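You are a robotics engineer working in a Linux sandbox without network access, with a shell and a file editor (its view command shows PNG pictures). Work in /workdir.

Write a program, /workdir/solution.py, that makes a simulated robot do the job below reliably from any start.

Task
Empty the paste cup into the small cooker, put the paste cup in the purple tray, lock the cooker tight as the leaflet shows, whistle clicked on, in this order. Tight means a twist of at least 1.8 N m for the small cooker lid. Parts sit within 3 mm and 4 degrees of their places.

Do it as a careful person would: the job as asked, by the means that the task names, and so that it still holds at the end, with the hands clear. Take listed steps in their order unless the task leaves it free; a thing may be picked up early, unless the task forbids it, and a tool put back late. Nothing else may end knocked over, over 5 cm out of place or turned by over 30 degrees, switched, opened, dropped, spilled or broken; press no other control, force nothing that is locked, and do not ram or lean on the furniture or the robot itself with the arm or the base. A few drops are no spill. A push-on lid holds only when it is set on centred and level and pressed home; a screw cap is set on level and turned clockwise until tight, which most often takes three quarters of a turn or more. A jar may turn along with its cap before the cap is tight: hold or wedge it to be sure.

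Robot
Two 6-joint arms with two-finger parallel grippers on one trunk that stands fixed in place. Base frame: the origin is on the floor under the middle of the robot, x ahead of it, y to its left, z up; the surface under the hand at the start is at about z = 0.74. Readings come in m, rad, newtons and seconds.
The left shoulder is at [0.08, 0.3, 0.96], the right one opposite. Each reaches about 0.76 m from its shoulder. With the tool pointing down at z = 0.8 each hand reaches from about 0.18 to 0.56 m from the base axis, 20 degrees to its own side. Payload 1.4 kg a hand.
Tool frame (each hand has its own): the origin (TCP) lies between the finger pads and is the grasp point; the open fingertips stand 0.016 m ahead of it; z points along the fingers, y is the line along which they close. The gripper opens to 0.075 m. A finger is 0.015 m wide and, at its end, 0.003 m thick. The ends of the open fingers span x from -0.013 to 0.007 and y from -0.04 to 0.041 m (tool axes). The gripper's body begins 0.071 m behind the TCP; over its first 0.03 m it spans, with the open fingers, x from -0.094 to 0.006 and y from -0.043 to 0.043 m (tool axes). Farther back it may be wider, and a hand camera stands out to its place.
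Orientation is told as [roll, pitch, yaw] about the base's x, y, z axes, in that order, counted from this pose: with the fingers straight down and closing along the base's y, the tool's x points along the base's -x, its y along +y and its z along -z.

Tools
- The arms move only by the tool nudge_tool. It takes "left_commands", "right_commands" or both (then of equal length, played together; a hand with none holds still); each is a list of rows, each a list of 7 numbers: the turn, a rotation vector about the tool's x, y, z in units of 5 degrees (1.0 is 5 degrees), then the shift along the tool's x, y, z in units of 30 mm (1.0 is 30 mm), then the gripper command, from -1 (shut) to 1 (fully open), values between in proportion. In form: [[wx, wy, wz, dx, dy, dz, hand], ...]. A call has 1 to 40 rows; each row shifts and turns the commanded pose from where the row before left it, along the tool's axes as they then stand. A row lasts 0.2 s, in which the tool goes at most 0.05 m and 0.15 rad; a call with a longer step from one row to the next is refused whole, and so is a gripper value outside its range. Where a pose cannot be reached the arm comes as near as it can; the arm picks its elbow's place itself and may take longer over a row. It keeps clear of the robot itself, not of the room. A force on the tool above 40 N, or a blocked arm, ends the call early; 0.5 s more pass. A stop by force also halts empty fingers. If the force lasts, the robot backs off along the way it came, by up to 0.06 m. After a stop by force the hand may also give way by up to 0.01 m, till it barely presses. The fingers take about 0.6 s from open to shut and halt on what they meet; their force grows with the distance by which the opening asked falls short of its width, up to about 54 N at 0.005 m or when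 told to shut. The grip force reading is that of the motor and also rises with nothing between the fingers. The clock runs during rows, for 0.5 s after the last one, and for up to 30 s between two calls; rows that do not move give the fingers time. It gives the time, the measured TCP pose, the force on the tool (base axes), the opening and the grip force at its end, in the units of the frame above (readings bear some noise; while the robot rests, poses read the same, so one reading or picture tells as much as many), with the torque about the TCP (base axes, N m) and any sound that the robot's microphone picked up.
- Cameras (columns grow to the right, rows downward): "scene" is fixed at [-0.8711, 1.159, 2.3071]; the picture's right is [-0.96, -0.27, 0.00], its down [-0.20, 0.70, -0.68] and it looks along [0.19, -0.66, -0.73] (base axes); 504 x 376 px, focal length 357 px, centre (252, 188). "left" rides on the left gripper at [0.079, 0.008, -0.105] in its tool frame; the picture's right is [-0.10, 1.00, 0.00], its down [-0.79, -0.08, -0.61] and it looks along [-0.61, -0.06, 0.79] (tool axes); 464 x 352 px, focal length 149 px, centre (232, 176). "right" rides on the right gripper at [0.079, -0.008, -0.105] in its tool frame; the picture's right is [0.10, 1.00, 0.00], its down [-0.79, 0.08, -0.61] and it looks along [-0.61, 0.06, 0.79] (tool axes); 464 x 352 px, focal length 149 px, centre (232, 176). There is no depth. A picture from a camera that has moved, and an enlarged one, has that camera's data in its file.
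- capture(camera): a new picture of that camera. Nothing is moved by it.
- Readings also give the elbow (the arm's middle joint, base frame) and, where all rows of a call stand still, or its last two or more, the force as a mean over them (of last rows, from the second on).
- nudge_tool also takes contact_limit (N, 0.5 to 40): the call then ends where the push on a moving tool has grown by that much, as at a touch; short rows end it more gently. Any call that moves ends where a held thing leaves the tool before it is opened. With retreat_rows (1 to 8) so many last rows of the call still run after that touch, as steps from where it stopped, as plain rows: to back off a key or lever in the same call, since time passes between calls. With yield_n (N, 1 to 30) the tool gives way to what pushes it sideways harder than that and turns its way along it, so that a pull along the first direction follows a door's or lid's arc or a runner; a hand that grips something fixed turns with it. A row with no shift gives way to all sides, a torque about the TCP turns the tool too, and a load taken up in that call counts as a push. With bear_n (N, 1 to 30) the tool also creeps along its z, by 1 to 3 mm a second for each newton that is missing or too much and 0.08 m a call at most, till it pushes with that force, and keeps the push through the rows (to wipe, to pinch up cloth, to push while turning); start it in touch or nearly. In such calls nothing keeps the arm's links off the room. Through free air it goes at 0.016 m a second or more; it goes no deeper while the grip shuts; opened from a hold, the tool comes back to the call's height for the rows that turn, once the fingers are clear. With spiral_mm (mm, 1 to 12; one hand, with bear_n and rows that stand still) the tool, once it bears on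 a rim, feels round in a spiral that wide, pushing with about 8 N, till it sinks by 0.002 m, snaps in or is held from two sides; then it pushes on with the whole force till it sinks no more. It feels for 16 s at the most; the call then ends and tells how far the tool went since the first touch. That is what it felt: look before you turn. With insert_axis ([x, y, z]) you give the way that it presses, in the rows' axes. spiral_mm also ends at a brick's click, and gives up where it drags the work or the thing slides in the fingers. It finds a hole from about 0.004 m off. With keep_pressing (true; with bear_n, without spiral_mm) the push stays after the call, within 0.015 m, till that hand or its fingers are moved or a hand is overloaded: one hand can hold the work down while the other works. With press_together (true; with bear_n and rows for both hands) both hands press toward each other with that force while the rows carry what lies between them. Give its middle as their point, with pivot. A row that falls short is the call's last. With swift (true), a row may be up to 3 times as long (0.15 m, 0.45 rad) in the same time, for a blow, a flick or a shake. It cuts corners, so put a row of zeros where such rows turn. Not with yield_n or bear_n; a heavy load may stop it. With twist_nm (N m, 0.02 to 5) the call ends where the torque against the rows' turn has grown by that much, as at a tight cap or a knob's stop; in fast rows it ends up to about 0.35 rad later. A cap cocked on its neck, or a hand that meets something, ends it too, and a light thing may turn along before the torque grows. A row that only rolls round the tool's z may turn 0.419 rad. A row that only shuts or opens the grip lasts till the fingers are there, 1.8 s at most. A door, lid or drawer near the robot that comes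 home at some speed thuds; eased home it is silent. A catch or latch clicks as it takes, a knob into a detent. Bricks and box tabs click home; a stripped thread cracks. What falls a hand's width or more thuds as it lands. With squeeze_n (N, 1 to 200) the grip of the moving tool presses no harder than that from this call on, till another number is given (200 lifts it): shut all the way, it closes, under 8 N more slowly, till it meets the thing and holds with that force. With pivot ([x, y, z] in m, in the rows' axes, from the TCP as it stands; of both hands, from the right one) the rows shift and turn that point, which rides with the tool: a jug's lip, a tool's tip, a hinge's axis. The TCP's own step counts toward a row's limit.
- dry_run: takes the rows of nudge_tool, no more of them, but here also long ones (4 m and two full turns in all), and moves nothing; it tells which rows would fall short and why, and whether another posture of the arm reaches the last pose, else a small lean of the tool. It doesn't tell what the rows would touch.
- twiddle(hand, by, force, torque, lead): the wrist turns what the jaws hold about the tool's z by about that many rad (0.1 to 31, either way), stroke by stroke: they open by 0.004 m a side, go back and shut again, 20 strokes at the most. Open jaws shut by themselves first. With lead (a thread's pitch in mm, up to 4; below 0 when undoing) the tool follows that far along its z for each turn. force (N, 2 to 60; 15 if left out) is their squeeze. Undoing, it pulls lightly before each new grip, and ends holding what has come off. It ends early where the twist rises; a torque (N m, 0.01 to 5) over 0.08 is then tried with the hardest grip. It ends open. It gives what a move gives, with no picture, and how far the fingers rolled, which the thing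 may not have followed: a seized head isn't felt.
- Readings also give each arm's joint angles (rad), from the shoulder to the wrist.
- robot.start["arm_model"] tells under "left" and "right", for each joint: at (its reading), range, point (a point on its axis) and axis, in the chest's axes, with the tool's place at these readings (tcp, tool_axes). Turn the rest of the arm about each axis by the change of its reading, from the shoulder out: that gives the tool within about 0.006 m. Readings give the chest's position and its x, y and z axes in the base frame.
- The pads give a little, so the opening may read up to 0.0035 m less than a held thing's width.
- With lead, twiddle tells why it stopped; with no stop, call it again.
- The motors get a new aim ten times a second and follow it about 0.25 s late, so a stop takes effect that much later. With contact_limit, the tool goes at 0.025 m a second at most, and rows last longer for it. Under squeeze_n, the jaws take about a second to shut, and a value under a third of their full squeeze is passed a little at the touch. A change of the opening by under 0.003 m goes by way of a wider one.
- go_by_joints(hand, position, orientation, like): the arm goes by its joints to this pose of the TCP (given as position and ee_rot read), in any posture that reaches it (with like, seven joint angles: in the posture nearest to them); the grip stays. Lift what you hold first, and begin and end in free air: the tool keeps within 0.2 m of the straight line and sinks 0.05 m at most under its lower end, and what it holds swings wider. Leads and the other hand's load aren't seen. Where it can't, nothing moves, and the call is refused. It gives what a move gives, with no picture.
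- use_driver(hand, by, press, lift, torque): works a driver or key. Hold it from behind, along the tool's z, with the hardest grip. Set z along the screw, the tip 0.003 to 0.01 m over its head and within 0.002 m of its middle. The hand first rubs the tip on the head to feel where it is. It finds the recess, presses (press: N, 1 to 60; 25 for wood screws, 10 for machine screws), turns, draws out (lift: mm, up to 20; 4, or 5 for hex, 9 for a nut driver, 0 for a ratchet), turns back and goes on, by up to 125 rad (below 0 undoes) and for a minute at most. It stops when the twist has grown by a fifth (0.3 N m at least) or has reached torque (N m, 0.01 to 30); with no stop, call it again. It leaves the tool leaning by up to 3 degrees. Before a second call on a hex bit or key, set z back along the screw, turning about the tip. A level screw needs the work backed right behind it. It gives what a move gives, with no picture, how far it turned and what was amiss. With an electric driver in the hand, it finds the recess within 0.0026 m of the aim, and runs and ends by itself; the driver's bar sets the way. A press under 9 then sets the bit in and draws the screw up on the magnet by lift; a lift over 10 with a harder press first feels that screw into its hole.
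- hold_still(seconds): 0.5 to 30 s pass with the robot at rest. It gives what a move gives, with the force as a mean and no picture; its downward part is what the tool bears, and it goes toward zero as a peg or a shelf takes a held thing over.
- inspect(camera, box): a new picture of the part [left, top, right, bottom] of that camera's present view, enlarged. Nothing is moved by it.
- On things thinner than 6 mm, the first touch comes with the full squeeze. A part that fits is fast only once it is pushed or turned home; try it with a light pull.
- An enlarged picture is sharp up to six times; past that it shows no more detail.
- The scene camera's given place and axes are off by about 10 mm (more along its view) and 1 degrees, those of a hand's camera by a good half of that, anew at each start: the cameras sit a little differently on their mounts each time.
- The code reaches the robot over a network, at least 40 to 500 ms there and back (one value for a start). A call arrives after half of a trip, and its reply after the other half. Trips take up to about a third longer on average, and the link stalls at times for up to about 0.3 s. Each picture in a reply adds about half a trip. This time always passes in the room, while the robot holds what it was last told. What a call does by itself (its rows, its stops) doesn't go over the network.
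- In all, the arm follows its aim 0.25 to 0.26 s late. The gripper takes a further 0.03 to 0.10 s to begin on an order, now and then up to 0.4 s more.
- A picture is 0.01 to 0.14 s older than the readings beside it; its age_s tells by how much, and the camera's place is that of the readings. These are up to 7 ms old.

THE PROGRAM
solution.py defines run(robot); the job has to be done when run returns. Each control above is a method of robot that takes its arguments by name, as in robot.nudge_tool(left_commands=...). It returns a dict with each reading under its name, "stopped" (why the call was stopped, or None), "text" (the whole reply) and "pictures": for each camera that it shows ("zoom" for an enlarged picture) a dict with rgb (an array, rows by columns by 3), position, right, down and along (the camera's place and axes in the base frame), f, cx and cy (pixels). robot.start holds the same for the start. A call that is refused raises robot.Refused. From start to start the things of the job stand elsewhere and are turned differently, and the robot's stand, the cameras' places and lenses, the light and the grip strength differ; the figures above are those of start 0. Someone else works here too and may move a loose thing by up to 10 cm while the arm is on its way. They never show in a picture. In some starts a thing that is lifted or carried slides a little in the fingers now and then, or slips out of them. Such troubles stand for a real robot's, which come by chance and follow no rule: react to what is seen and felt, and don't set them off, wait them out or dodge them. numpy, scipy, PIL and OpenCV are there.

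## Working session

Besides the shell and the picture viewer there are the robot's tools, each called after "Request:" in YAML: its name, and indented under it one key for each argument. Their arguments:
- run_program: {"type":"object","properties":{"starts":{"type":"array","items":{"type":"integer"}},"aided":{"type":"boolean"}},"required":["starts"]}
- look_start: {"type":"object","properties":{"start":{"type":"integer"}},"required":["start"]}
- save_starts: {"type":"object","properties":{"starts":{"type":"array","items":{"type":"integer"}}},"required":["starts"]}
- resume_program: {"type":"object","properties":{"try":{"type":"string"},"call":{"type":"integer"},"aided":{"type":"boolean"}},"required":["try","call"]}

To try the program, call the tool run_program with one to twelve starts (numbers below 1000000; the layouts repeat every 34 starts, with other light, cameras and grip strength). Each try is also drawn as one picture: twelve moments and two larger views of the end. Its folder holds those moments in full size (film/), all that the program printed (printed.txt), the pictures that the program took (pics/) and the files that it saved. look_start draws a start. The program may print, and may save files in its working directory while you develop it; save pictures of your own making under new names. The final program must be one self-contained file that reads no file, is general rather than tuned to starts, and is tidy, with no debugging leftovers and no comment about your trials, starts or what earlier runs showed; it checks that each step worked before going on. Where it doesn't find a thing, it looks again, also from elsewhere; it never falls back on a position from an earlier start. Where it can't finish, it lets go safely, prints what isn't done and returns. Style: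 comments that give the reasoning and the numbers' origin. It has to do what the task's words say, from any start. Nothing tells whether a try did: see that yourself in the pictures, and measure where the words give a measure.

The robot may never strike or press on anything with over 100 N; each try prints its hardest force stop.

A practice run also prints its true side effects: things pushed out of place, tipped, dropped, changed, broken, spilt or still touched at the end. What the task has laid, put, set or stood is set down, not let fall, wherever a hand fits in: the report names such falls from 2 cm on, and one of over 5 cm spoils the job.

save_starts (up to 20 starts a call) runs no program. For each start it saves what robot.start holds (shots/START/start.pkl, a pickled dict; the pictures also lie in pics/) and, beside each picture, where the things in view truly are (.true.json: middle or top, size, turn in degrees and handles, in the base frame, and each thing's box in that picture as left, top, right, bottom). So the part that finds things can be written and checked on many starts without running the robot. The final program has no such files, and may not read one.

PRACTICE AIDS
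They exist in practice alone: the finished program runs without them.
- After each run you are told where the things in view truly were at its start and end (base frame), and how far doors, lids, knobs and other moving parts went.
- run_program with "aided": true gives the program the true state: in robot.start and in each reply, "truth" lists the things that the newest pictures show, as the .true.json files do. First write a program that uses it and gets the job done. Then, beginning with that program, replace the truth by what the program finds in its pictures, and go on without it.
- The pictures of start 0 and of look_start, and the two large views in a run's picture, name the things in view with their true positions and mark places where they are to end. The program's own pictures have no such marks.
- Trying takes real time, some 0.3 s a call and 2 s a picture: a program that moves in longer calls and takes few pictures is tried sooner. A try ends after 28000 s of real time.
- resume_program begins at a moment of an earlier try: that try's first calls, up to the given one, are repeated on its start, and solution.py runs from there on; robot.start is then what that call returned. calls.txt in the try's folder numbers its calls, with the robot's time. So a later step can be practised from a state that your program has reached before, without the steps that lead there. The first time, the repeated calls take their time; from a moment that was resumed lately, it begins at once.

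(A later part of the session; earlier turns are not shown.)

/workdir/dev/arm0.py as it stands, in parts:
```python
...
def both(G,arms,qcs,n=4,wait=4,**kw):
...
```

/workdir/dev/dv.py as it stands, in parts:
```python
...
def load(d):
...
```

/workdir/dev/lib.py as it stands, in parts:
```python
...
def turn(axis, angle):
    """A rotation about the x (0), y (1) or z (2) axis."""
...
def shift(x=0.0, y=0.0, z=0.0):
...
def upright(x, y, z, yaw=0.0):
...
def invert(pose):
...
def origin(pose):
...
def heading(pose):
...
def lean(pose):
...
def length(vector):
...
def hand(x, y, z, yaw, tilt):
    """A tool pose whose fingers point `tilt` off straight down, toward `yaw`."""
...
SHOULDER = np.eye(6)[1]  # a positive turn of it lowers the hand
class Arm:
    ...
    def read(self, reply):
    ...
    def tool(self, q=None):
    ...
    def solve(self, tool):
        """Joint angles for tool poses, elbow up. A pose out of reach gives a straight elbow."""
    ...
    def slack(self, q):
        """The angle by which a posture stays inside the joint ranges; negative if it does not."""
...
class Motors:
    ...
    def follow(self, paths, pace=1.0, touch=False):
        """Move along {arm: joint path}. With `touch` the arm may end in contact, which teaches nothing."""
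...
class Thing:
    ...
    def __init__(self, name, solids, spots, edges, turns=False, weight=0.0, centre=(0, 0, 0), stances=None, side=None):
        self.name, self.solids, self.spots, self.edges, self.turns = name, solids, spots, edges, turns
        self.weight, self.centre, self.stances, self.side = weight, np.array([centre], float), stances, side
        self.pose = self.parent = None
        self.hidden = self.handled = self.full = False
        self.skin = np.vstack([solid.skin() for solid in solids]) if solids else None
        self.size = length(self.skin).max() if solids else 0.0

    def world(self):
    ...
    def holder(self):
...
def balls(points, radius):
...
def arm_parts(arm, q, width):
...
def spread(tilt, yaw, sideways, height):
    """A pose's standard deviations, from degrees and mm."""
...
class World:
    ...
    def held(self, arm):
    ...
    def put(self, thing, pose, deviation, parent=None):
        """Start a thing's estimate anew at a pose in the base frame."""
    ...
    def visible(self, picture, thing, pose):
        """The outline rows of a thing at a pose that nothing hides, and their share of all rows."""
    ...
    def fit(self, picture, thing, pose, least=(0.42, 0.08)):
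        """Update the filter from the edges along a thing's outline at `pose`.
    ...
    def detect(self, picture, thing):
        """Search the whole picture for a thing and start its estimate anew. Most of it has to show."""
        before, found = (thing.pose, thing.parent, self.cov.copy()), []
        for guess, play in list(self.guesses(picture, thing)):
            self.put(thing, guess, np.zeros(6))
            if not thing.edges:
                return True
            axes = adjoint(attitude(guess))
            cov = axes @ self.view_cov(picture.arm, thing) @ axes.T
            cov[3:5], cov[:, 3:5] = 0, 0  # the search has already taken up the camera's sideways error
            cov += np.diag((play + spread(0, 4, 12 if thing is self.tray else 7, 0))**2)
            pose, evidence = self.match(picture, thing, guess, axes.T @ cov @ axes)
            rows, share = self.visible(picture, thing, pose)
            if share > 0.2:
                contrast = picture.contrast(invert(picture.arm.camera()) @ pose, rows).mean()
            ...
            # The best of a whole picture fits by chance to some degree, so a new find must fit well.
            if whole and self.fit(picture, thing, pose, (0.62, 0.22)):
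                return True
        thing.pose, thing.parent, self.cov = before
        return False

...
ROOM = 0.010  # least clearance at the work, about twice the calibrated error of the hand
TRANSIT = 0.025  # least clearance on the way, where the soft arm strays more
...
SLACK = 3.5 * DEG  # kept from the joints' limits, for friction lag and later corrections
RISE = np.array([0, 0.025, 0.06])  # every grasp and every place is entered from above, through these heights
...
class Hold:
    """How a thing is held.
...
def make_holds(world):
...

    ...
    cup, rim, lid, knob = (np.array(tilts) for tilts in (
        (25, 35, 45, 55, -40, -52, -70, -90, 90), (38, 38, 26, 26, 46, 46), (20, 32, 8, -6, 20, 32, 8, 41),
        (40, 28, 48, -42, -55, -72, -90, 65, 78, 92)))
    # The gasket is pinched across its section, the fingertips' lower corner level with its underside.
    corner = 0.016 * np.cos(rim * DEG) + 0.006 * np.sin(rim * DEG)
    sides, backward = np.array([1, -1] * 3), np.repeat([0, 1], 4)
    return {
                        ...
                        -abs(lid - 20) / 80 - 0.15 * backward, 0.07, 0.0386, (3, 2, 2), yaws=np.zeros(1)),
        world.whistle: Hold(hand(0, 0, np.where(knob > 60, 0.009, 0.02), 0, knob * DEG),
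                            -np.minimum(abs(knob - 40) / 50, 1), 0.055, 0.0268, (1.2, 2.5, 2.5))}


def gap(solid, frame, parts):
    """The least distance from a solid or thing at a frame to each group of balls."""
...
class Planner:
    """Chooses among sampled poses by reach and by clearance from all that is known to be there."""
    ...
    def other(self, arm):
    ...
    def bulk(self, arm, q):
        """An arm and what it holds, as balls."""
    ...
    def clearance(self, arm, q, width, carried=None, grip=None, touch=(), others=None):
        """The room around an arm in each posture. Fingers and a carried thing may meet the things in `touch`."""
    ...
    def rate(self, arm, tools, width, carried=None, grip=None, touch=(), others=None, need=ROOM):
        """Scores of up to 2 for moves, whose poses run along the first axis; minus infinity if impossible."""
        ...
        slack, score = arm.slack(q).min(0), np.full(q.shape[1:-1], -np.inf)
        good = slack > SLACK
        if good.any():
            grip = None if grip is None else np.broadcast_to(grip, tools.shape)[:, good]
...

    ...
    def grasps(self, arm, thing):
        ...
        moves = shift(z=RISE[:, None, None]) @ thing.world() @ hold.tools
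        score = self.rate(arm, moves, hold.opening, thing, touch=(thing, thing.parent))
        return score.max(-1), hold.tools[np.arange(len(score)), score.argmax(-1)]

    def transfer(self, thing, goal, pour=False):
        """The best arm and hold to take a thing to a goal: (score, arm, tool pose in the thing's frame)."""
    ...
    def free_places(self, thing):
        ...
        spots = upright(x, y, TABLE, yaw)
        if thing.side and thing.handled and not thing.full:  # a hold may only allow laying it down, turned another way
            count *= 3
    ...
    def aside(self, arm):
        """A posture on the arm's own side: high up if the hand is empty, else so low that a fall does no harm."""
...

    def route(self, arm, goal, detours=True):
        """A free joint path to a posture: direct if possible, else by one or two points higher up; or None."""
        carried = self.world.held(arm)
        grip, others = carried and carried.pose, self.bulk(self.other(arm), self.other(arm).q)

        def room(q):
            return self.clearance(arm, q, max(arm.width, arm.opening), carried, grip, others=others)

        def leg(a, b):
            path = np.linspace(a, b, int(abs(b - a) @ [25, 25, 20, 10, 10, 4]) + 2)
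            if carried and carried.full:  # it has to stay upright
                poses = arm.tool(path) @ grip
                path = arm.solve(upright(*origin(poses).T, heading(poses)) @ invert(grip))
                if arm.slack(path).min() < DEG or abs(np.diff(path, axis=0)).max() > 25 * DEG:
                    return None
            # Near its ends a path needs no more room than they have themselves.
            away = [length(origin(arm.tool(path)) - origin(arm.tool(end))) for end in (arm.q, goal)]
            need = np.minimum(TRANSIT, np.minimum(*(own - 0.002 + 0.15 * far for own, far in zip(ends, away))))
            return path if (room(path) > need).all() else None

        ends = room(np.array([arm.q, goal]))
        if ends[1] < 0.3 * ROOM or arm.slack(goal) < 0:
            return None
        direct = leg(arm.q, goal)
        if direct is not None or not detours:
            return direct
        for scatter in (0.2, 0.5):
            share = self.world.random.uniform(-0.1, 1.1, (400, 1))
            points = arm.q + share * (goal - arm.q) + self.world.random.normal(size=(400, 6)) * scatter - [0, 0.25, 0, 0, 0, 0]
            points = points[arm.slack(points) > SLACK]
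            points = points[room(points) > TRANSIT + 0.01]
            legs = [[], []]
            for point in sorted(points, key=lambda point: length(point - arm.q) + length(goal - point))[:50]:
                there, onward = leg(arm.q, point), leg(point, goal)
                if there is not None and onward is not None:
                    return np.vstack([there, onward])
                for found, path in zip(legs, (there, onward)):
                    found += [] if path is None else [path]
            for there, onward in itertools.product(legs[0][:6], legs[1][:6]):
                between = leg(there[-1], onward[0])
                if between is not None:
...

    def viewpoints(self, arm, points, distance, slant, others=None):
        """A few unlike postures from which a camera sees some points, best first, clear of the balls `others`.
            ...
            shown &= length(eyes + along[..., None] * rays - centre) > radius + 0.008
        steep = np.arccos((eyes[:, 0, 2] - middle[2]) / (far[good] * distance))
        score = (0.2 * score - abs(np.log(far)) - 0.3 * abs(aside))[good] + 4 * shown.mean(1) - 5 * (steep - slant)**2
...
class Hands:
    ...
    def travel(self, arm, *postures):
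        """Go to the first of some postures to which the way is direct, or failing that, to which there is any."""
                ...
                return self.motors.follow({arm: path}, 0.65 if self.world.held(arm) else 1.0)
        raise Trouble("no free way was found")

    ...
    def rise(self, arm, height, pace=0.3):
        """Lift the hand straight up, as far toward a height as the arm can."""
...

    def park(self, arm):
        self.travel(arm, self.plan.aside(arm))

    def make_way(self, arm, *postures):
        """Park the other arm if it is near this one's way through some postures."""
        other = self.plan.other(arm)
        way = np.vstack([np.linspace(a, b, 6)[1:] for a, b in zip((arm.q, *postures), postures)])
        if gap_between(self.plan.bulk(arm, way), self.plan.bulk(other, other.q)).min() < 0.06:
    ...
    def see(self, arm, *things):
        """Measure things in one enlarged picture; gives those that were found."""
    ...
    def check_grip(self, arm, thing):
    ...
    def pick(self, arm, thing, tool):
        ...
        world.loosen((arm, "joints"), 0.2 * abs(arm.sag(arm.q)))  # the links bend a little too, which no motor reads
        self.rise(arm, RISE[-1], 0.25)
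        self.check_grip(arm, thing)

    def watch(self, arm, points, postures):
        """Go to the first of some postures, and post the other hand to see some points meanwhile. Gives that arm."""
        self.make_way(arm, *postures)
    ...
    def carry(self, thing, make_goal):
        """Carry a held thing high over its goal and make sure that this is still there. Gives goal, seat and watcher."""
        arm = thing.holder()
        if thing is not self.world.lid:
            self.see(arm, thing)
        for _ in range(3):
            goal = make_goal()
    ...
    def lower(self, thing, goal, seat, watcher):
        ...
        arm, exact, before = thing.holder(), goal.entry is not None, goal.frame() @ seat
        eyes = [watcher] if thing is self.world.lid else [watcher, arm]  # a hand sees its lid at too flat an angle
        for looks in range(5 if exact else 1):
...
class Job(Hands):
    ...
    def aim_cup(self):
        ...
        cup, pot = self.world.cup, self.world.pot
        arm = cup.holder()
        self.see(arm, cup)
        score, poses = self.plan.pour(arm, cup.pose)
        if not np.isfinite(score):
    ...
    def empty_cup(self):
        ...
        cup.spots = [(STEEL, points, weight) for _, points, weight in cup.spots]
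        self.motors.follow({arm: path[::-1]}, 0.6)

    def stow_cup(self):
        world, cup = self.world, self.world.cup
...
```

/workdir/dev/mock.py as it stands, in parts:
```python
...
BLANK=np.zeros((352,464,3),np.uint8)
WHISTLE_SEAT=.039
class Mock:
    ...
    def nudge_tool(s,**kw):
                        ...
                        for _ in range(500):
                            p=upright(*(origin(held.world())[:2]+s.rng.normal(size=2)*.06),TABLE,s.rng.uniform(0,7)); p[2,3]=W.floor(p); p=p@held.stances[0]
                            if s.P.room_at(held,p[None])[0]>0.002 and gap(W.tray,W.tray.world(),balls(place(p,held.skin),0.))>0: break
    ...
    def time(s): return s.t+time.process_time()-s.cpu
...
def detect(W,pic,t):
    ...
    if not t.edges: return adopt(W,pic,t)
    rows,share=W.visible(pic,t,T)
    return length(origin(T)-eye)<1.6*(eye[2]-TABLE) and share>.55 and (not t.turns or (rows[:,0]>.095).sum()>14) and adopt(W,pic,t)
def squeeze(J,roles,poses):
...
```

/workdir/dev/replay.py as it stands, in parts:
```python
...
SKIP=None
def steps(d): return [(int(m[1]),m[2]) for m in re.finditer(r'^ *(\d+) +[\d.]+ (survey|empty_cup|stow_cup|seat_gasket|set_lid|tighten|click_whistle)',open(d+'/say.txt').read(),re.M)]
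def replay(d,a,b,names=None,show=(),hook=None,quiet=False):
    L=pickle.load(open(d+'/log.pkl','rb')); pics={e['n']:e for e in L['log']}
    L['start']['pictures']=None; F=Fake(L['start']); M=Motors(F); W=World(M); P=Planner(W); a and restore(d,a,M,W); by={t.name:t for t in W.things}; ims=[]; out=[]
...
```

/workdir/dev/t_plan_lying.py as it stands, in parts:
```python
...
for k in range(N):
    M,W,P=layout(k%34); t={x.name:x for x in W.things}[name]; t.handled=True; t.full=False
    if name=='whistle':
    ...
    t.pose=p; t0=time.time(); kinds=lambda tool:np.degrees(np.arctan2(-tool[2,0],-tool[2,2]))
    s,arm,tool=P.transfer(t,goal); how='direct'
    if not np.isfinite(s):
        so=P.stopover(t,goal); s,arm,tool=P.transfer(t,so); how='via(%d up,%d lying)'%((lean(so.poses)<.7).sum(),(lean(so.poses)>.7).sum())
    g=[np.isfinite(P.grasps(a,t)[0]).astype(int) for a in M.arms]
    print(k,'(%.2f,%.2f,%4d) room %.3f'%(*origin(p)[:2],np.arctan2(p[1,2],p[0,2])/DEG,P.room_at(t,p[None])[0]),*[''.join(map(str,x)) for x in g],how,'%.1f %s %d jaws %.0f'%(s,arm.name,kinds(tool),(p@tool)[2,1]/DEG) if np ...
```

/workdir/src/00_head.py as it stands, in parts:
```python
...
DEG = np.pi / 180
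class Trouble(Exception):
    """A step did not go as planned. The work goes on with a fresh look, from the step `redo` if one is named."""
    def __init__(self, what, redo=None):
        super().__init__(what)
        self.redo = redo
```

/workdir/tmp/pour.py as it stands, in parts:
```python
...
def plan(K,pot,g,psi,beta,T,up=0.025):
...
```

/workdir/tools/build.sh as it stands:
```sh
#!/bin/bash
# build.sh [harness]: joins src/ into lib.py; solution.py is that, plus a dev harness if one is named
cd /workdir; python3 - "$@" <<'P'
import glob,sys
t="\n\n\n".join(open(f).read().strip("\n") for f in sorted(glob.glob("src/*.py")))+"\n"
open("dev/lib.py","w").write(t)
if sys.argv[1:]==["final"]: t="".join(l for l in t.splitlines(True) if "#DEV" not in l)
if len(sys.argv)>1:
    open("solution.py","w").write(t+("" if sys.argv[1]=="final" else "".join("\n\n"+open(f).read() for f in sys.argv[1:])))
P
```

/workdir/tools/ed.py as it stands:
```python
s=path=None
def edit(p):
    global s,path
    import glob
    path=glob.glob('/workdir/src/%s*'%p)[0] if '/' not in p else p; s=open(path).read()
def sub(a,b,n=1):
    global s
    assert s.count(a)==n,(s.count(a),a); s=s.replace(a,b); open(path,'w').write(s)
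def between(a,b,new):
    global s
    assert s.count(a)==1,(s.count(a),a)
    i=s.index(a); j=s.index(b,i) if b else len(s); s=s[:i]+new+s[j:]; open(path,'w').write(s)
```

```bash
cd /workdir; export OMP_NUM_THREADS=1; PYTHONPATH=tools python3 - <<'P'
from ed import *
edit('50')
sub('(25, 35, 45, 55, -40, -52, -70, -90, 90)','(25, 35, 45, 55, -40, -52, -70, -90, 90, 110, 130)')
sub('(40, 28, 48, -42, -55, -72, -90, 65, 78, 92)','(40, 28, 48, -42, -55, -72, -90, 65, 78, 92, 108, 122, 136)')
sub('if thing.side and thing.handled and not thing.full:  # a hold','if thing.fallen and not thing.full:  # its hold')
edit('30'); sub('self.hidden = self.handled = self.full = False','self.hidden = self.handled = self.fallen = self.full = False')
edit('40'); sub('''            if whole and self.fit(picture, thing, pose, (0.62, 0.22)):
''','''            if whole and self.fit(picture, thing, pose, (0.62, 0.22)):
                thing.fallen |= bool(lean(rest) > 60 * DEG)
''')
edit('/workdir/dev/mock.py'); sub('WHISTLE_SEAT=.039','WHISTLE_SEAT=.037')
sub('''    rows,share=W.visible(pic,t,T)
''','''    rows,share=W.visible(pic,t,T); t.fallen|=bool(lean(T)>1)
''')
edit('/workdir/dev/t_plan_lying.py'); sub('t.handled=True;','t.handled=t.fallen=True;')
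sub('''    s,arm,tool=P.transfer(t,goal); how='direct'
    if not np.isfinite(s):''','''    s,arm,tool=P.transfer(t,goal); how='direct'
    if not np.isfinite(s) and len(sys.argv)>3:''')
P
tools/build.sh; python3 dev/t_plan_lying.py whistle 40
```

```text
0 (0.50,0.03, 164) room 0.008 0000000000000 0000000000000 direct FAIL 0.3s
1 (0.51,0.26, 105) room 0.008 0000011000100 0000000000000 direct FAIL 0.3s
2 (0.52,-0.06,  33) room 0.043 0000000000000 0000000000000 direct FAIL 0.3s
3 (0.39,-0.19, 111) room 0.015 0000000000000 0000000000000 direct FAIL 0.4s
4 (0.61,0.01,  15) room 0.002 0000000000000 0000000000000 direct FAIL 0.1s
5 (0.54,0.06,  59) room 0.027 0000101000000 0000000000000 direct FAIL 0.2s
6 (0.52,-0.01,  76) room 0.016 0000000000000 0000000000000 direct FAIL 0.4s
7 (0.52,0.10, -16) room 0.043 0000000000111 0000000000000 direct FAIL 0.2s
8 (0.50,0.21, -89) room 0.004 0000011011110 0000100000000 direct 2.5 left 78 jaws 0 0.4s
9 (0.46,-0.13, -95) room 0.010 0000000000000 0000000000000 direct FAIL 0.3s
10 (0.49,0.24, -26) room 0.010 0000000000000 0000000000000 direct FAIL 0.2s
11 (0.37,0.29,  39) room 0.063 0000000011110 0000000000000 direct 1.1 left 78 jaws 20 0.3s
12 (0.60,0.07, 150) room 0.025 0000000000000 0000000000000 direct FAIL 0.3s
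13 (0.64,0.03,-124) room 0.036 0000000000000 0000000000000 direct FAIL 0.3s
14 (0.39,-0.04, 179) room 0.010 0000000000000 0000000000000 direct FAIL 0.2s
15 (0.67,0.19,-157) room 0.017 0000100000000 0000000000000 direct FAIL 0.1s
16 (0.50,0.23, 118) room 0.006 0000110110000 0000000000000 direct 1.6 left 65 jaws 10 0.3s
17 (0.49,0.02, -55) room 0.055 0000000000010 0000000000000 direct FAIL 0.3s
18 (0.47,0.13, 153) room 0.010 0000000000000 0000000000000 direct FAIL 0.3s
19 (0.61,0.15, -36) room 0.036 0000000000000 0000000000000 direct FAIL 0.2s
20 (0.39,0.11,  10) room 0.051 0000000000000 0000000000000 direct FAIL 0.3s
21 (0.46,0.25, -42) room 0.060 0000000000000 0000000000000 direct FAIL 0.3s
22 (0.61,0.08,-118) room 0.063 0000000000100 0000000000000 direct FAIL 0.3s
23 (0.39,0.30,  30) room 0.076 0000000000100 0000000000000 direct FAIL 0.2s
24 (0.52,0.09, -89) room 0.017 0000000000001 0000000000000 direct FAIL 0.2s
25 (0.51,0.05,  61) room 0.102 0000111111000 0000000000000 direct 2.3 left 65 jaws -10 0.3s
26 (0.51,0.12, 110) room 0.108 0000011000000 0000000000000 direct FAIL 0.2s
27 (0.53,0.20,  76) room 0.067 0000001000111 0000000000000 direct FAIL 0.2s
28 (0.35,-0.02,  22) room 0.046 0000000000000 0000000000000 direct FAIL 0.3s
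29 (0.42,0.38,  37) room 0.049 0000000011111 0000000000000 direct 1.4 left 78 jaws 10 0.2s
30 (0.52,-0.04, 115) room 0.015 0000000000000 0000000000000 direct FAIL 0.3s
31 (0.54,0.17,-116) room 0.083 0000000000000 0000000000000 direct FAIL 0.3s
32 (0.43,0.29,  62) room 0.042 0000001001111 0000000000000 direct FAIL 0.2s
33 (0.48,0.17,  86) room 0.057 0000000000000 0000000000000 direct FAIL 0.3s
34 (0.50,-0.02,  32) room 0.064 0000000000000 0000000000000 direct FAIL 0.3s
35 (0.28,0.14,  45) room 0.101 0000111111111 0000000000111 direct 3.1 left 65 jaws 0 0.4s
36 (0.62,-0.04,-112) room 0.054 0000000000000 0000000000000 direct FAIL 0.3s
37 (0.44,0.00,   9) room 0.078 0000000011111 0000000001111 direct 0.7 left 78 jaws -20 0.3s
38 (0.39,0.29,  19) room 0.010 0000000000011 0000000000000 direct FAIL 0.2s
39 (0.50,0.11, -24) room 0.008 0000000000001 0000000000000 direct FAIL 0.2s
```

```bash
cd /workdir; export OMP_NUM_THREADS=1; PYTHONPATH=tools python3 - <<'P'
from ed import *
edit('50')
sub('''        world.whistle: Hold(hand(0, 0, np.where(knob > 60, 0.009, 0.02), 0, knob * DEG),
                            -np.minimum(abs(knob - 40) / 50, 1), 0.055, 0.0268, (1.2, 2.5, 2.5))}''','''        world.whistle: Hold(np.vstack([hand(0, 0, np.where(knob > 60, 0.009, 0.02), 0, knob * DEG), by_the_ends]),
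                            np.r_[-np.minimum(abs(knob - 40) / 50, 1), -1, -1], 0.048, 0.0272, (1.2, 2.5, 2.5))}''')
sub('''    sides, backward = np''','''    by_the_ends = shift(z=0.0155) @ turn(0, np.array([90, -90]) * DEG)
    sides, backward = np''')
sub('''        good = slack > SLACK
''','''        good = (slack > SLACK) & (abs(tools[0, ..., 2, 1]) < 0.45)
''')
edit('/workdir/dev/t_plan_lying.py')
sub('''    print(k,''','''    why=''
    if not np.any(g):
        h=P.holds[t]; best=(-1,'no reach')
        for a in M.arms:
            tools=(shift(z=RISE[:,None,None])@p@h.tools).reshape(3,-1,4,4); q=a.solve(tools); ok=(a.slack(q).min(0)>SLACK)&(abs(tools[0,:,2,1])<.45)
            if not ok.any(): continue
            q=q[:,ok]; r=P.clearance(a,q,h.opening,t,None,(t,)).min(0); i=r.argmax(); parts=np.concatenate(arm_parts(a,q[:,i],h.opening),-2)
            best=max(best,(r[i],'%d ok, best room %.3f '%(ok.sum(),r[i])+min((gap(x,x.world(),parts).min(),x.name) for x in W.things if x is not t)[1]))
        why=best[1]
    print(k,''')
sub('''else 'FAIL',''','''else why or 'later',''')
P
tools/build.sh; python3 dev/t_plan_lying.py whistle 40
```

```text
0 (0.50,0.03, 164) room 0.008 000000000000010 000000000000000 direct later 0.2s
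1 (0.51,0.26, 105) room 0.008 000000000000000 000000000000000 direct 59 ok, best room 0.010 posts 0.3s
2 (0.52,-0.06,  33) room 0.043 000000000000010 000000000000000 direct later 0.1s
3 (0.39,-0.19, 111) room 0.015 000000000000000 000000000000000 direct 69 ok, best room -0.003 lid 0.3s
4 (0.61,0.01,  15) room 0.002 000000000000000 000000000000000 direct 8 ok, best room 0.003 lid 0.1s
5 (0.54,0.06,  59) room 0.027 000000000000000 000000000000000 direct 22 ok, best room 0.010 tray 0.1s
6 (0.52,-0.01,  76) room 0.016 000000000000000 000000000000000 direct 33 ok, best room 0.002 leaflet 0.2s
7 (0.52,0.10, -16) room 0.043 000000000011100 000000000000000 direct later 0.1s
8 (0.50,0.21, -89) room 0.004 000001101111000 000010000000000 direct 1.9 left 78 jaws 10 0.2s
9 (0.46,-0.13, -95) room 0.010 000000000000000 000000000000000 direct 58 ok, best room -0.018 lid 0.3s
10 (0.49,0.24, -26) room 0.010 000000000000000 000000000000000 direct 41 ok, best room 0.006 tray 0.2s
11 (0.37,0.29,  39) room 0.063 000000000111110 000000000000100 direct later 0.1s
12 (0.60,0.07, 150) room 0.025 000010000000000 000000000000000 direct later 0.1s
13 (0.64,0.03,-124) room 0.036 000000000000001 000000000000000 direct later 0.1s
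14 (0.39,-0.04, 179) room 0.010 000000000000000 000000000000000 direct 31 ok, best room 0.003 lid 0.3s
15 (0.67,0.19,-157) room 0.017 000011000000000 000000000000000 direct later 0.1s
16 (0.50,0.23, 118) room 0.006 000010011000000 000000000000000 direct 1.5 left 65 jaws 10 0.1s
17 (0.49,0.02, -55) room 0.055 000000000001000 000000000000000 direct later 0.2s
18 (0.47,0.13, 153) room 0.010 000000000000001 000000000000000 direct later 0.2s
19 (0.61,0.15, -36) room 0.036 000000000000000 000000000000000 direct 10 ok, best room 0.002 tray 0.1s
20 (0.39,0.11,  10) room 0.051 000000000100000 000000000000000 direct later 0.2s
21 (0.46,0.25, -42) room 0.060 000000000000000 000000000000000 direct 39 ok, best room 0.004 tray 0.2s
22 (0.61,0.08,-118) room 0.063 000000000010001 000000000000000 direct later 0.1s
23 (0.39,0.30,  30) room 0.076 000000000000000 000000000000000 direct 50 ok, best room 0.006 tray 0.2s
24 (0.52,0.09, -89) room 0.017 000000000000100 000000000000000 direct later 0.1s
25 (0.51,0.05,  61) room 0.102 000011111100010 000000000000000 direct 2.3 left 65 jaws -10 0.2s
26 (0.51,0.12, 110) room 0.108 000001100000010 000000000000010 direct later 0.1s
27 (0.53,0.20,  76) room 0.067 000000100011100 000000000000000 direct later 0.1s
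28 (0.35,-0.02,  22) room 0.046 000000000000000 000000000000000 direct 37 ok, best room 0.000 pot 0.3s
29 (0.42,0.38,  37) room 0.049 000000001111111 000000000000000 direct 2.5 left 78 jaws 0 0.2s
30 (0.52,-0.04, 115) room 0.015 000000000000000 000000000000000 direct 26 ok, best room 0.009 lid 0.2s
31 (0.54,0.17,-116) room 0.083 000000000000000 000000000000000 direct 46 ok, best room 0.008 tray 0.2s
32 (0.43,0.29,  62) room 0.042 000000101111110 000000000000000 direct 2.6 left 78 jaws 0 0.2s
33 (0.48,0.17,  86) room 0.057 000000000000000 000000000000000 direct 60 ok, best room 0.006 tray 0.3s
34 (0.50,-0.02,  32) room 0.064 000000000000000 000000000000000 direct 16 ok, best room 0.003 tray 0.2s
35 (0.28,0.14,  45) room 0.101 000011111111110 000000000011111 direct 3.2 left 65 jaws 0 0.4s
36 (0.62,-0.04,-112) room 0.054 000000000000000 000000000000000 direct 14 ok, best room -0.005 lid 0.1s
37 (0.44,0.00,   9) room 0.078 000000001111110 000000000111100 direct 0.8 left 78 jaws -20 0.2s
38 (0.39,0.29,  19) room 0.010 000000000001100 000000000000000 direct later 0.1s
39 (0.50,0.11, -24) room 0.008 000000000000011 000000000000001 direct later 0.1s
```

```bash
cd /workdir; export OMP_NUM_THREADS=1; PYTHONPATH=tools python3 - <<'P'
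from ed import *
edit('50')
sub('''        score = self.rate(arm, moves, hold.opening, thing, touch=(thing, thing.parent))
''','''        # What has fallen may lie in a tight spot, where a light brush of a finger has to be put up with.
        score = self.rate(arm, moves, hold.opening, thing, touch=(thing, thing.parent), need=ROOM * (not thing.fallen))
''')
P
tools/build.sh; (python3 dev/t_plan_lying.py whistle 28 full > tmp/a.txt 2>&1 & python3 dev/t_plan_lying.py cup 16 full > tmp/b.txt 2>&1; wait); cat tmp/a.txt tmp/b.txt
```

```text
0 (0.50,0.03, 164) room 0.008 000011100000011 000011100000010 direct 1.8 right -54 jaws 0 0.2s
1 (0.51,0.26, 105) room 0.008 000001100110010 000000000000000 via(34 up,34 lying) 1.8 left -72 jaws 0 9.2s
2 (0.52,-0.06,  33) room 0.043 000000100000010 000000000000000 via(33 up,39 lying) 0.7 left -180 jaws -3 8.8s
3 (0.39,-0.19, 111) room 0.015 000000000000000 000000000000000 via(33 up,49 lying) 69 ok, best room -0.003 lid 10.3s
4 (0.61,0.01,  15) room 0.002 000000000001100 000000000000100 via(33 up,47 lying) 0.6 right 136 jaws -10 10.8s
5 (0.54,0.06,  59) room 0.027 000011111110010 000000000000000 direct 1.1 left 65 jaws -20 0.2s
6 (0.52,-0.01,  76) room 0.016 000000010000000 000000000000000 direct 1.1 left 65 jaws -20 0.2s
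7 (0.52,0.10, -16) room 0.043 000000000011100 000000000000000 via(32 up,48 lying) 1.8 left 136 jaws 0 7.7s
8 (0.50,0.21, -89) room 0.004 000001111111101 000010000000000 direct 2.5 left 78 jaws 0 0.3s
9 (0.46,-0.13, -95) room 0.010 000000000000000 000000000000000 via(29 up,44 lying) 58 ok, best room -0.018 lid 9.1s
10 (0.49,0.24, -26) room 0.010 000000000111111 000000000000000 via(38 up,52 lying) 2.0 left 108 jaws 0 12.5s
11 (0.37,0.29,  39) room 0.063 000000011111111 000000000000100 direct 2.5 left 65 jaws 0 0.2s
12 (0.60,0.07, 150) room 0.025 000010000000000 000000000000000 via(30 up,46 lying) 0.9 left -54 jaws -20 8.0s
13 (0.64,0.03,-124) room 0.036 000000000000001 000000000000000 via(23 up,45 lying) 1.7 left -180 jaws 3 8.1s
14 (0.39,-0.04, 179) room 0.010 000010000000000 000010000000000 direct 0.6 right -54 jaws 20 0.2s
15 (0.67,0.19,-157) room 0.017 000011000000000 000000000000000 via(38 up,41 lying) 2.4 left -54 jaws 0 9.7s
16 (0.50,0.23, 118) room 0.006 000011111000000 000000000000000 direct 1.5 left 65 jaws 10 0.2s
17 (0.49,0.02, -55) room 0.055 000000000011100 000000000000100 via(35 up,52 lying) 1.8 left 136 jaws 0 12.5s
18 (0.47,0.13, 153) room 0.010 000011100000011 000011111110000 direct 1.2 right 65 jaws -20 0.2s
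19 (0.61,0.15, -36) room 0.036 000000000001100 000000000000000 via(33 up,53 lying) 1.0 left 122 jaws 10 9.2s
20 (0.39,0.11,  10) room 0.051 000000011100000 000000000000000 direct 2.2 left 78 jaws 0 0.2s
21 (0.46,0.25, -42) room 0.060 000000001111111 000000000000000 direct 1.6 left 78 jaws 0 0.2s
22 (0.61,0.08,-118) room 0.063 000011111110001 000010000000000 direct 0.9 left 78 jaws 20 0.2s
23 (0.39,0.30,  30) room 0.076 000000001111111 000000000000000 direct 0.4 left 78 jaws 20 0.2s
24 (0.52,0.09, -89) room 0.017 000000000000100 000000000000000 via(32 up,51 lying) 1.8 left 136 jaws 0 12.0s
25 (0.51,0.05,  61) room 0.102 000011111100010 000000000000000 direct 2.3 left 65 jaws -10 0.2s
26 (0.51,0.12, 110) room 0.108 000011100000010 000000000000010 direct 0.5 left -54 jaws 10 0.1s
27 (0.53,0.20,  76) room 0.067 000000100111110 000000000000000 via(23 up,42 lying) 2.6 left 108 jaws 0 9.1s
0 (0.47,0.11,  33) room 0.006 00000000111 00000000001 via(31 up,18 lying) 1.5 right 130 jaws 0 7.8s
1 (0.36,0.26, 111) room 0.003 00111111110 00000000001 direct 3.3 left 55 jaws 0 0.5s
2 (0.60,0.09,  15) room 0.016 00000000001 00000000000 via(40 up,13 lying) -1.1 left 130 jaws 0 2.5s
3 (0.41,0.06,-102) room 0.048 00000001111 00000001000 via(22 up,17 lying) 2.8 left 90 jaws 0 3.4s
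4 (0.44,0.31,  -1) room 0.009 00000000101 00000000000 via(39 up,16 lying) -0.4 left 130 jaws 20 4.3s
5 (0.56,0.01, -35) room 0.029 00000000001 00000000000 via(47 up,14 lying) later 2.9s
6 (0.39,0.14, 179) room 0.098 00001111000 00111111000 direct 2.2 left -52 jaws 0 0.3s
7 (0.49,0.03, 113) room 0.010 00001110000 00000000000 direct 1.5 left -39 jaws 0 0.2s
8 (0.55,0.09,-157) room 0.033 00001111000 00001100000 direct 0.6 left -52 jaws -10 0.4s
9 (0.55,0.12,-149) room 0.010 00111111000 00001100000 direct 1.9 left -39 jaws 0 0.5s
10 (0.44,0.06, 118) room 0.028 00001110000 00000010100 direct 1.9 left -52 jaws 0 0.3s
11 (0.43,0.27,-109) room 0.048 00000001011 00000000000 via(44 up,22 lying) 2.5 left -89 jaws 0 8.8s
12 (0.54,0.21, 158) room 0.069 00001111000 00000000000 direct 1.9 left -52 jaws 0 0.2s
13 (0.56,0.00, 153) room 0.034 00001110000 00111100000 direct 2.0 left -52 jaws 0 0.2s
14 (0.51,0.25,  40) room 0.010 00000000111 00000000000 via(25 up,13 lying) 1.8 left 110 jaws 0 3.0s
15 (0.59,0.08, -42) room 0.005 00000000000 00000000000 via(27 up,12 lying) 4 ok, best room -0.010 pot 3.6s
```

```bash
cd /workdir; export OMP_NUM_THREADS=1; PYTHONPATH=tools python3 - <<'P'
from ed import *
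edit('/workdir/dev/mock.py')
sub('''p=p@held.stances[0]''','''p=p@shift(-.02,0,.014 if held is W.whistle else .0247)@turn(1,np.pi/2)''')
P
(python3 dev/mock.py -xwhistle 0 2 4 6 8 10 12 > tmp/a.txt 2>&1 &  (python3 dev/mock.py -xwhistle 1 3 5; python3 dev/mock.py -xcup 0 1 2 4 ) > tmp/b.txt 2>&1; wait); cat tmp/a.txt tmp/b.txt | cut -c1-330
```

```text
0 t454 c161 p57 C31 g0.7 l2.1/26.5 fell(0.49,-0.29,96) w@136 W_127 w@64 w3.1  | the arm was stopped: left the tool. OK 
2 t394 c144 p52 C30 g0.7 l2.6/26.1 fell(0.55,-0.27,-99)  | the arm was stopped: left the tool. the whistle is not where it was. the whistle is not where it was. the whistle is not where it was. the whistle is not where it was. the whistle is not where it was. Not done: click the whistle on. 
4 t393 c150 p54 C31 g0.5 l2.0/26.4 fell(0.47,0.06,24) w@77 w1.4  | the arm was stopped: left the tool. OK 
6 t547 c178 p64 C31 g1.1 L82 l1.6/27.0 fell(0.75,0.19,177)  | the arm was stopped: left the tool. no grasp leads on with the whistle. no grasp leads on with the whistle. no grasp leads on with the whistle. no grasp leads on with the whistle. no grasp leads on with the whistle. Not done: click the whistle on. 
8 t467 c170 p59 C31 g1.1 L83 l1.7/25.1 fell(0.58,0.06,168) w@-55 w1.6  | the arm was stopped: left the tool. OK 
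10 t545 c185 p69 C30 g0.8 L81 l1.9/27.2 fell(0.53,0.05,122)  | the arm was stopped: left the tool. no grasp leads on with the whistle. no grasp leads on with the whistle. no grasp leads on with the whistle. no grasp leads on with the whistle. no grasp leads on with the whistle. Not done: click the whistle on. 
12 t442 c165 p58 C30 g0.6 l1.4/26.6 fell(0.60,0.19,-28) w@122 W_130 w@78 w1.5  | the arm was stopped: left the tool. OK 
1 t570 c210 p72 C31 C52 g0.8 L107 l2.4/25.1 fell(0.51,0.21,-5) w@-12 W_179 w@-55 w1.6  | the arm was stopped: left the tool. OK 
3 t531 c193 p68 C36 C57 g0.8 L109 l2.0/26.8 fell(0.38,0.10,82) w@64 w2.9  | the cup cannot be brought to its place as it is held. the arm was stopped: left the tool. OK 
5 t403 c149 p52 C31 g0.7 l1.9/25.2 fell(0.47,0.00,17) w@78 w1.4  | the arm was stopped: left the tool. OK 
0 t337 c123 p43 C31 g0.7 l2.1/26.5 w2.0  | OK 
1 t538 c199 p67 C31 fell(0.34,0.19,-52) C66 C87 g0.5 L132 l3.1/24.8 w1.5 {56: 0, 57: 0} | the arm was stopped: left the tool. OK 
2 t348 c126 p42 C30 g0.7 l2.6/26.1 w2.3  | OK 
4 t476 c174 p61 fell(0.33,0.34,11) c@130 C_46 C70 g1.2 l1.9/26.5 w0.5 {49: 0} | the arm was stopped: left the tool. no free way was found. OK 
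```

```bash
cd /workdir; export OMP_NUM_THREADS=1; (python3 dev/mock.py -v 3 | grep -B22 -A12 TROUBLE | cut -c1-130 | head -44 > tmp/a.txt &  python3 dev/mock.py -v -xcup 4 | grep -B12 -A6 "no free way" | cut -c1-130 | head -22 > tmp/b.txt; wait); cat tmp/a.txt tmp/b.txt; sed -n '/^ 5[0-9] /p' runs/030_start22/say.txt | cut -c1-150
```

```text
  0   0.0 survey
  1   2.9  search 
  1   2.9   travel r (0.330,-0.300,1.079) t19 miss(-0.2,0.1,0.1,-0.1,0.3,-0.0)
  2   3.8   travel l (0.330,0.301,1.080) t20 miss(0.3,-0.1,0.1,-0.1,-0.2,-0.0)
  3   4.7 empty_cup
  3   6.9  pick right cup 
  4  10.7   travel r (0.407,-0.316,0.895) t54 miss(0.2,0.1,0.1,0.2,-0.3,0.0)
  6  14.8   straight r to(0.407,-0.316,0.842) miss(2.3,0.7,3.1) rot(0.0,-0.6,-0.1)
  8  18.8   straight r to(0.409,-0.316,0.787) miss(-1.4,0.6,-1.8) rot(-0.1,0.4,0.1)
  8  18.8   settled (-0.7,0.2,-0.5)
  9  20.4   jaws r 0 -> 53.5
 10  24.0   straight r to(0.407,-0.316,0.845) miss(0.5,-0.0,-0.1) rot(-0.0,0.1,0.0)
 12  33.8  travel r (0.490,-0.142,0.908) t54 miss(-0.2,-0.1,-0.0,-0.1,0.2,-0.0)
 13  37.7  travel l (0.562,0.057,1.004) t45 miss(0.2,-0.3,-0.0,-0.1,0.3,-0.1)
 22  75.5 stow_cup
 22  75.6  set_down cup 
 22  75.6   carry cup 
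 23  76.4    TROUBLE the cup cannot be brought to its place as it is held
Trouble: the cup cannot be brought to its place as it is held.
 23  76.4 recover 
 24  79.2  straight r to(0.489,-0.141,0.963) miss(-0.1,-0.1,-0.7) rot(0.0,-0.0,-0.0)
 25  83.8  travel l (0.301,0.478,1.078) t19 miss(-0.3,0.2,0.0,0.2,-0.2,0.1)
 26  90.0  travel r (0.479,-0.520,0.854) t54 miss(0.0,-0.1,-0.1,0.4,-0.1,-0.1)
 26  90.0  search 
 27  92.5   travel l (0.330,0.300,1.080) t20 miss(-0.0,-0.1,0.0,-0.0,-0.1,0.1)
 28  93.5 stow_cup
 28  98.6  set_down cup 
 28  98.6   carry cup 
 30 104.5    travel r (0.348,-0.269,0.833) t54 miss(-0.1,0.1,0.0,0.1,0.2,-0.0)
 31 109.0    travel l (0.475,-0.115,0.917) t54 miss(0.1,0.1,-0.0,0.1,0.1,0.1)
 38 126.9   carry cup 
 40 139.7    travel l (0.355,-0.266,0.811) t41 miss(0.2,0.3,0.2,0.1,0.3,0.0)
 41 145.2    travel r (0.440,-0.338,0.906) t35 miss(-0.1,-0.4,-0.2,-0.0,0.2,-0.1)
 42 146.2    MISS r lid s0.11
 42 146.2   lower cup goal:  right
 44 149.4    straight l to(0.359,-0.271,0.780) miss(0.7,0.9,-1.0) rot(-0.2,0.2,-0.0)
 45 151.5    sink 15.2 z0.7672 F(0.0,0.0,0.0) lead(-0.0,1.8,0.0,0.0,-0.0,-0.0) 
 46 153.4   lean -0.3 z0.7672 F(0.0,0.0,0.0) 
 46 153.4   release cup
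 47 155.0    jaws l 75 -> 75.0
 48 157.7    straight l to(0.358,-0.268,0.850) miss(0.7,-1.3,1.5) rot(-0.0,-0.4,0.0)
 48 157.7  look_at cup
 48 166.5    TROUBLE no free way was found
Trouble: no free way was found.
 48 166.5 recover 
 49 177.6  travel l (0.300,0.480,1.080) t19 miss(-0.1,-0.0,0.1,-0.0,0.1,-0.0)
 50 182.3  travel r (0.300,-0.480,1.081) t20 miss(0.0,-0.1,0.0,0.0,-0.1,-0.1)
 50 182.3  search 
 51 184.8   travel r (0.331,-0.300,1.080) t20 miss(-0.1,0.2,-0.1,-0.2,0.0,0.1)
 52 185.8  look_at cup
 50 149.0    travel r (0.485,-0.213,0.886) t24 miss(-0.2,-0.2,-0.0,0.1,-0.2,-0.1)
 51 149.0    + r tray s0.6 at(0.4727,0.2133,0.7401)y-5.6 l0.2 0.94/0.94 !1
 51 149.0    + r pot s0.7 at(0.5525,-0.1837,0.7402)y149.6 l0.6 err(-3.3,0.3,0.2)y-0.4 0.95/0.73 0.88/0.86 !3
 51 149.0    + r cup s0.7 at(0.5256,0.0947,0.7441) l0.1 err(1.6,1.7,0.1) 0.58/0.51 !6
 51 149.0    + r whistle s0.9 at(0.4052,0.1332,0.7435) l0.6 err(2.2,1.2,-0.5) 0.87/0.54 !4
 51 149.0   lower gasket goal:  right
 52 149.0    + l gasket s0.7 at(0.3753,-0.2096,0.7909) l0.4 err(-1.7,-1.6,3.9) 0.93/0.93 !1
 53 152.6    straight l to(0.306,-0.250,0.769) miss(2.1,-1.3,3.2) rot(-0.0,-0.3,-0.3)
 54 154.6    sink 19.0 z0.7428 F(-1.3,1.8,2.7) lead(-0.0,1.9,0.0,0.1,0.0,-0.1) 
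 55 156.2   lean -0.3 z0.7426 F(0.1,1.5,3.7) 
 55 156.2   release gasket
 56 157.6    jaws l 30 -> 30.2
 57 160.0    straight l to(0.306,-0.248,0.839) miss(2.6,1.1,-5.4) rot(-0.2,0.1,-0.2)
 57 160.0  look_at gasket
 57 160.0    TROUBLE no free way was found
 57 160.0 recover 
 57 160.0   TROUBLE no free way was found
 57 160.0 recover 
 58 184.3  travel l (0.298,0.479,1.084) t20 miss(0.1,-0.7,-0.1,0.3,0.1,0.2)
 59 189.1  travel r (0.299,-0.481,1.083) t20 miss(-0.1,-0.0,-0.6,0.3,-0.2,-0.2)
 59 189.1  search 
```

```bash
cd /workdir; export OMP_NUM_THREADS=1; PYTHONPATH=tools python3 - <<'P'
from ed import *
edit('50')
between('''    def route(self, arm, goal, detours=True):''','''    def viewpoints(''','''    def route(self, arm, goal, detours=True):
        """A free joint path to a posture: direct if possible, else by random points, mostly higher up; or None."""
        carried, random = self.world.held(arm), self.world.random
        grip, others = carried and carried.pose, self.bulk(self.other(arm), self.other(arm).q)

        def room(q):
            return self.clearance(arm, q, max(arm.width, arm.opening), carried, grip, others=others)

        def spare(q):
            """Room beyond what is needed. Near its ends a path needs little more than they have themselves."""
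            away = length(origin(arm.tool(q)) - origin(arm.tool(ends))[:, None])
            return room(q) - np.minimum(TRANSIT, (own[:, None] - 0.002 + 0.15 * away).min(0))

        def leg(a, b):
            path = np.linspace(a, b, int(abs(b - a) @ [25, 25, 20, 10, 10, 4]) + 2)
            if carried and carried.full:  # it has to stay upright
                poses = arm.tool(path) @ grip
                path = arm.solve(upright(*origin(poses).T, heading(poses)) @ invert(grip))
                if arm.slack(path).min() < DEG or abs(np.diff(path, axis=0)).max() > 25 * DEG:
                    return None
            return path if (spare(path) > 0).all() else None

        ends = np.array([arm.q, goal])
        own = room(ends)
        if own[1] < 0.3 * ROOM or arm.slack(goal) < 0:
            return None
        direct = leg(*ends)
        if direct is not None or not detours:
            return direct
        # Ways grow from both ends until a point is reached from both. The later rounds feel out of tight spots.
        trees = [[end[None]] for end in ends]
        for rank, scatter in enumerate((0.2, 0.5) + (0.08, 0.2, 0.4) * 3):
            if rank < 2:
                middles = arm.q + random.uniform(-0.1, 1.1, (400, 1)) * (goal - arm.q) - 0.25 * SHOULDER
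            else:
                middles = random.choice([way[-1] for way in min(trees, key=len)], 120)
            points = middles + scatter * random.normal(size=middles.shape)
            points = points[arm.slack(points) > SLACK]
            points = points[spare(points) > 0.01 * (rank < 2)]
            for point in points[np.argsort(length(points[:, None] - ends).sum(1))][:40]:
                reached = []
                for tree in trees:
                    nearest_way = min(tree, key=lambda way: length(way[-1] - point))
                    for way in tree[:1] + [nearest_way] * (nearest_way is not tree[0]):
                        step = leg(way[-1], point)
                        if step is not None:
                            reached.append(np.vstack([way, step]))
                            tree.append(reached[-1])
                            break
                if len(reached) == 2:
                    return np.vstack([reached[0], reached[1][::-1]])
        return None

''')
sub('''        steep = np.arccos(''','''        line = middle + (eyes - middle) * np.linspace(0.1, 0.7, 13)[:, None]
        for thing in self.world.things:
            if thing.pose is not None and not thing.holder() and gap(thing, thing.world(), balls(points, 0.0)) > 0.001:
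                shown &= gap(thing, thing.world(), balls(line, 0.01))[:, None] > 0
        steep = np.arccos(''')
edit('60')
sub('''        self.rise(arm, RISE[-1], 0.25)
        self.check_grip(arm, thing)
''','''        self.rise(arm, RISE[-1], 0.25)
        self.check_grip(arm, thing)
        if thing is not world.lid:  # a hand sees its lid at too flat an angle
            self.see(arm, thing)
''')
sub('''        arm = thing.holder()
        if thing is not self.world.lid:
            self.see(arm, thing)
''','''        arm = thing.holder()
''')
sub('''else [watcher, arm]  # a hand sees its lid at too flat an angle''','''else [watcher, arm]''')
sub('''    def park(self, arm):
        self.travel(arm, self.plan.aside(arm))
''','''    def park(self, arm):
        try:
            self.travel(arm, self.plan.aside(arm))
        except NoWay:  # the arms may be crossed
            for each in (self.plan.other(arm), arm):
                self.travel(each, self.plan.aside(each))
''')
sub('''raise Trouble("no free way was found")''','''raise NoWay("no free way was found")''')
edit('00'); sub('''        self.redo = redo''','''        self.redo = redo


class NoWay(Trouble):
    """An arm has not moved, since it found no free way.""''' + '"')
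edit('70')
sub('''        arm = cup.holder()
        self.see(arm, cup)
        score''','''        arm = cup.holder()
        score''')
sub('''        self.motors.follow({arm: path[::-1]}, 0.6)
''','''        self.motors.follow({arm: path[::-1]}, 0.6)
        self.see(arm, cup)
''')
P
tools/build.sh; cat > dev/t_route.py <<'P'
import sys; sys.path[:0]=['/workdir/dev']
from replay import *
d='/workdir/runs/030_start22'; got=[]
def hook(W,e,t,ok): got[:]=[W]
replay(d,[n for n,s in steps(d) if s=='seat_gasket'][0],52,hook=hook,quiet=True); W=got[0]; P=Planner(W)
L=pickle.load(open(d+'/log.pkl','rb')); r=dict(L['moves'])[57]
for a in W.arms: a.read(r)
W.put(W.gasket,upright(.375,-.21,.74),spread(1,1,1,1))
for a in W.arms:
    print(a.name,origin(a.tool()),P.clearance(a,a.q,a.width,others=P.bulk(P.other(a),P.other(a).q)))
    for k in range(5):
        t0=time.time(); p=P.route(a,P.aside(a)); print(None if p is None else (len(p),length(np.diff(origin(a.tool(p)),axis=0)).sum().round(2)),'%.1fs'%(time.time()-t0))
P
python3 dev/t_route.py
```

```text
left [ 0.309  -0.2464  0.8338] 0.026786187359809983
(98, np.float64(0.9)) 8.5s
(132, np.float64(0.86)) 8.8s
(115, np.float64(0.91)) 8.6s
(95, np.float64(0.9)) 10.0s
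(99, np.float64(0.96)) 11.6s
right [ 0.4871 -0.2119  0.8868] 0.026284153554659666
(53, np.float64(0.4)) 0.2s
(54, np.float64(0.41)) 0.2s
(55, np.float64(0.42)) 0.3s
(54, np.float64(0.4)) 0.2s
(59, np.float64(0.45)) 0.3s
```

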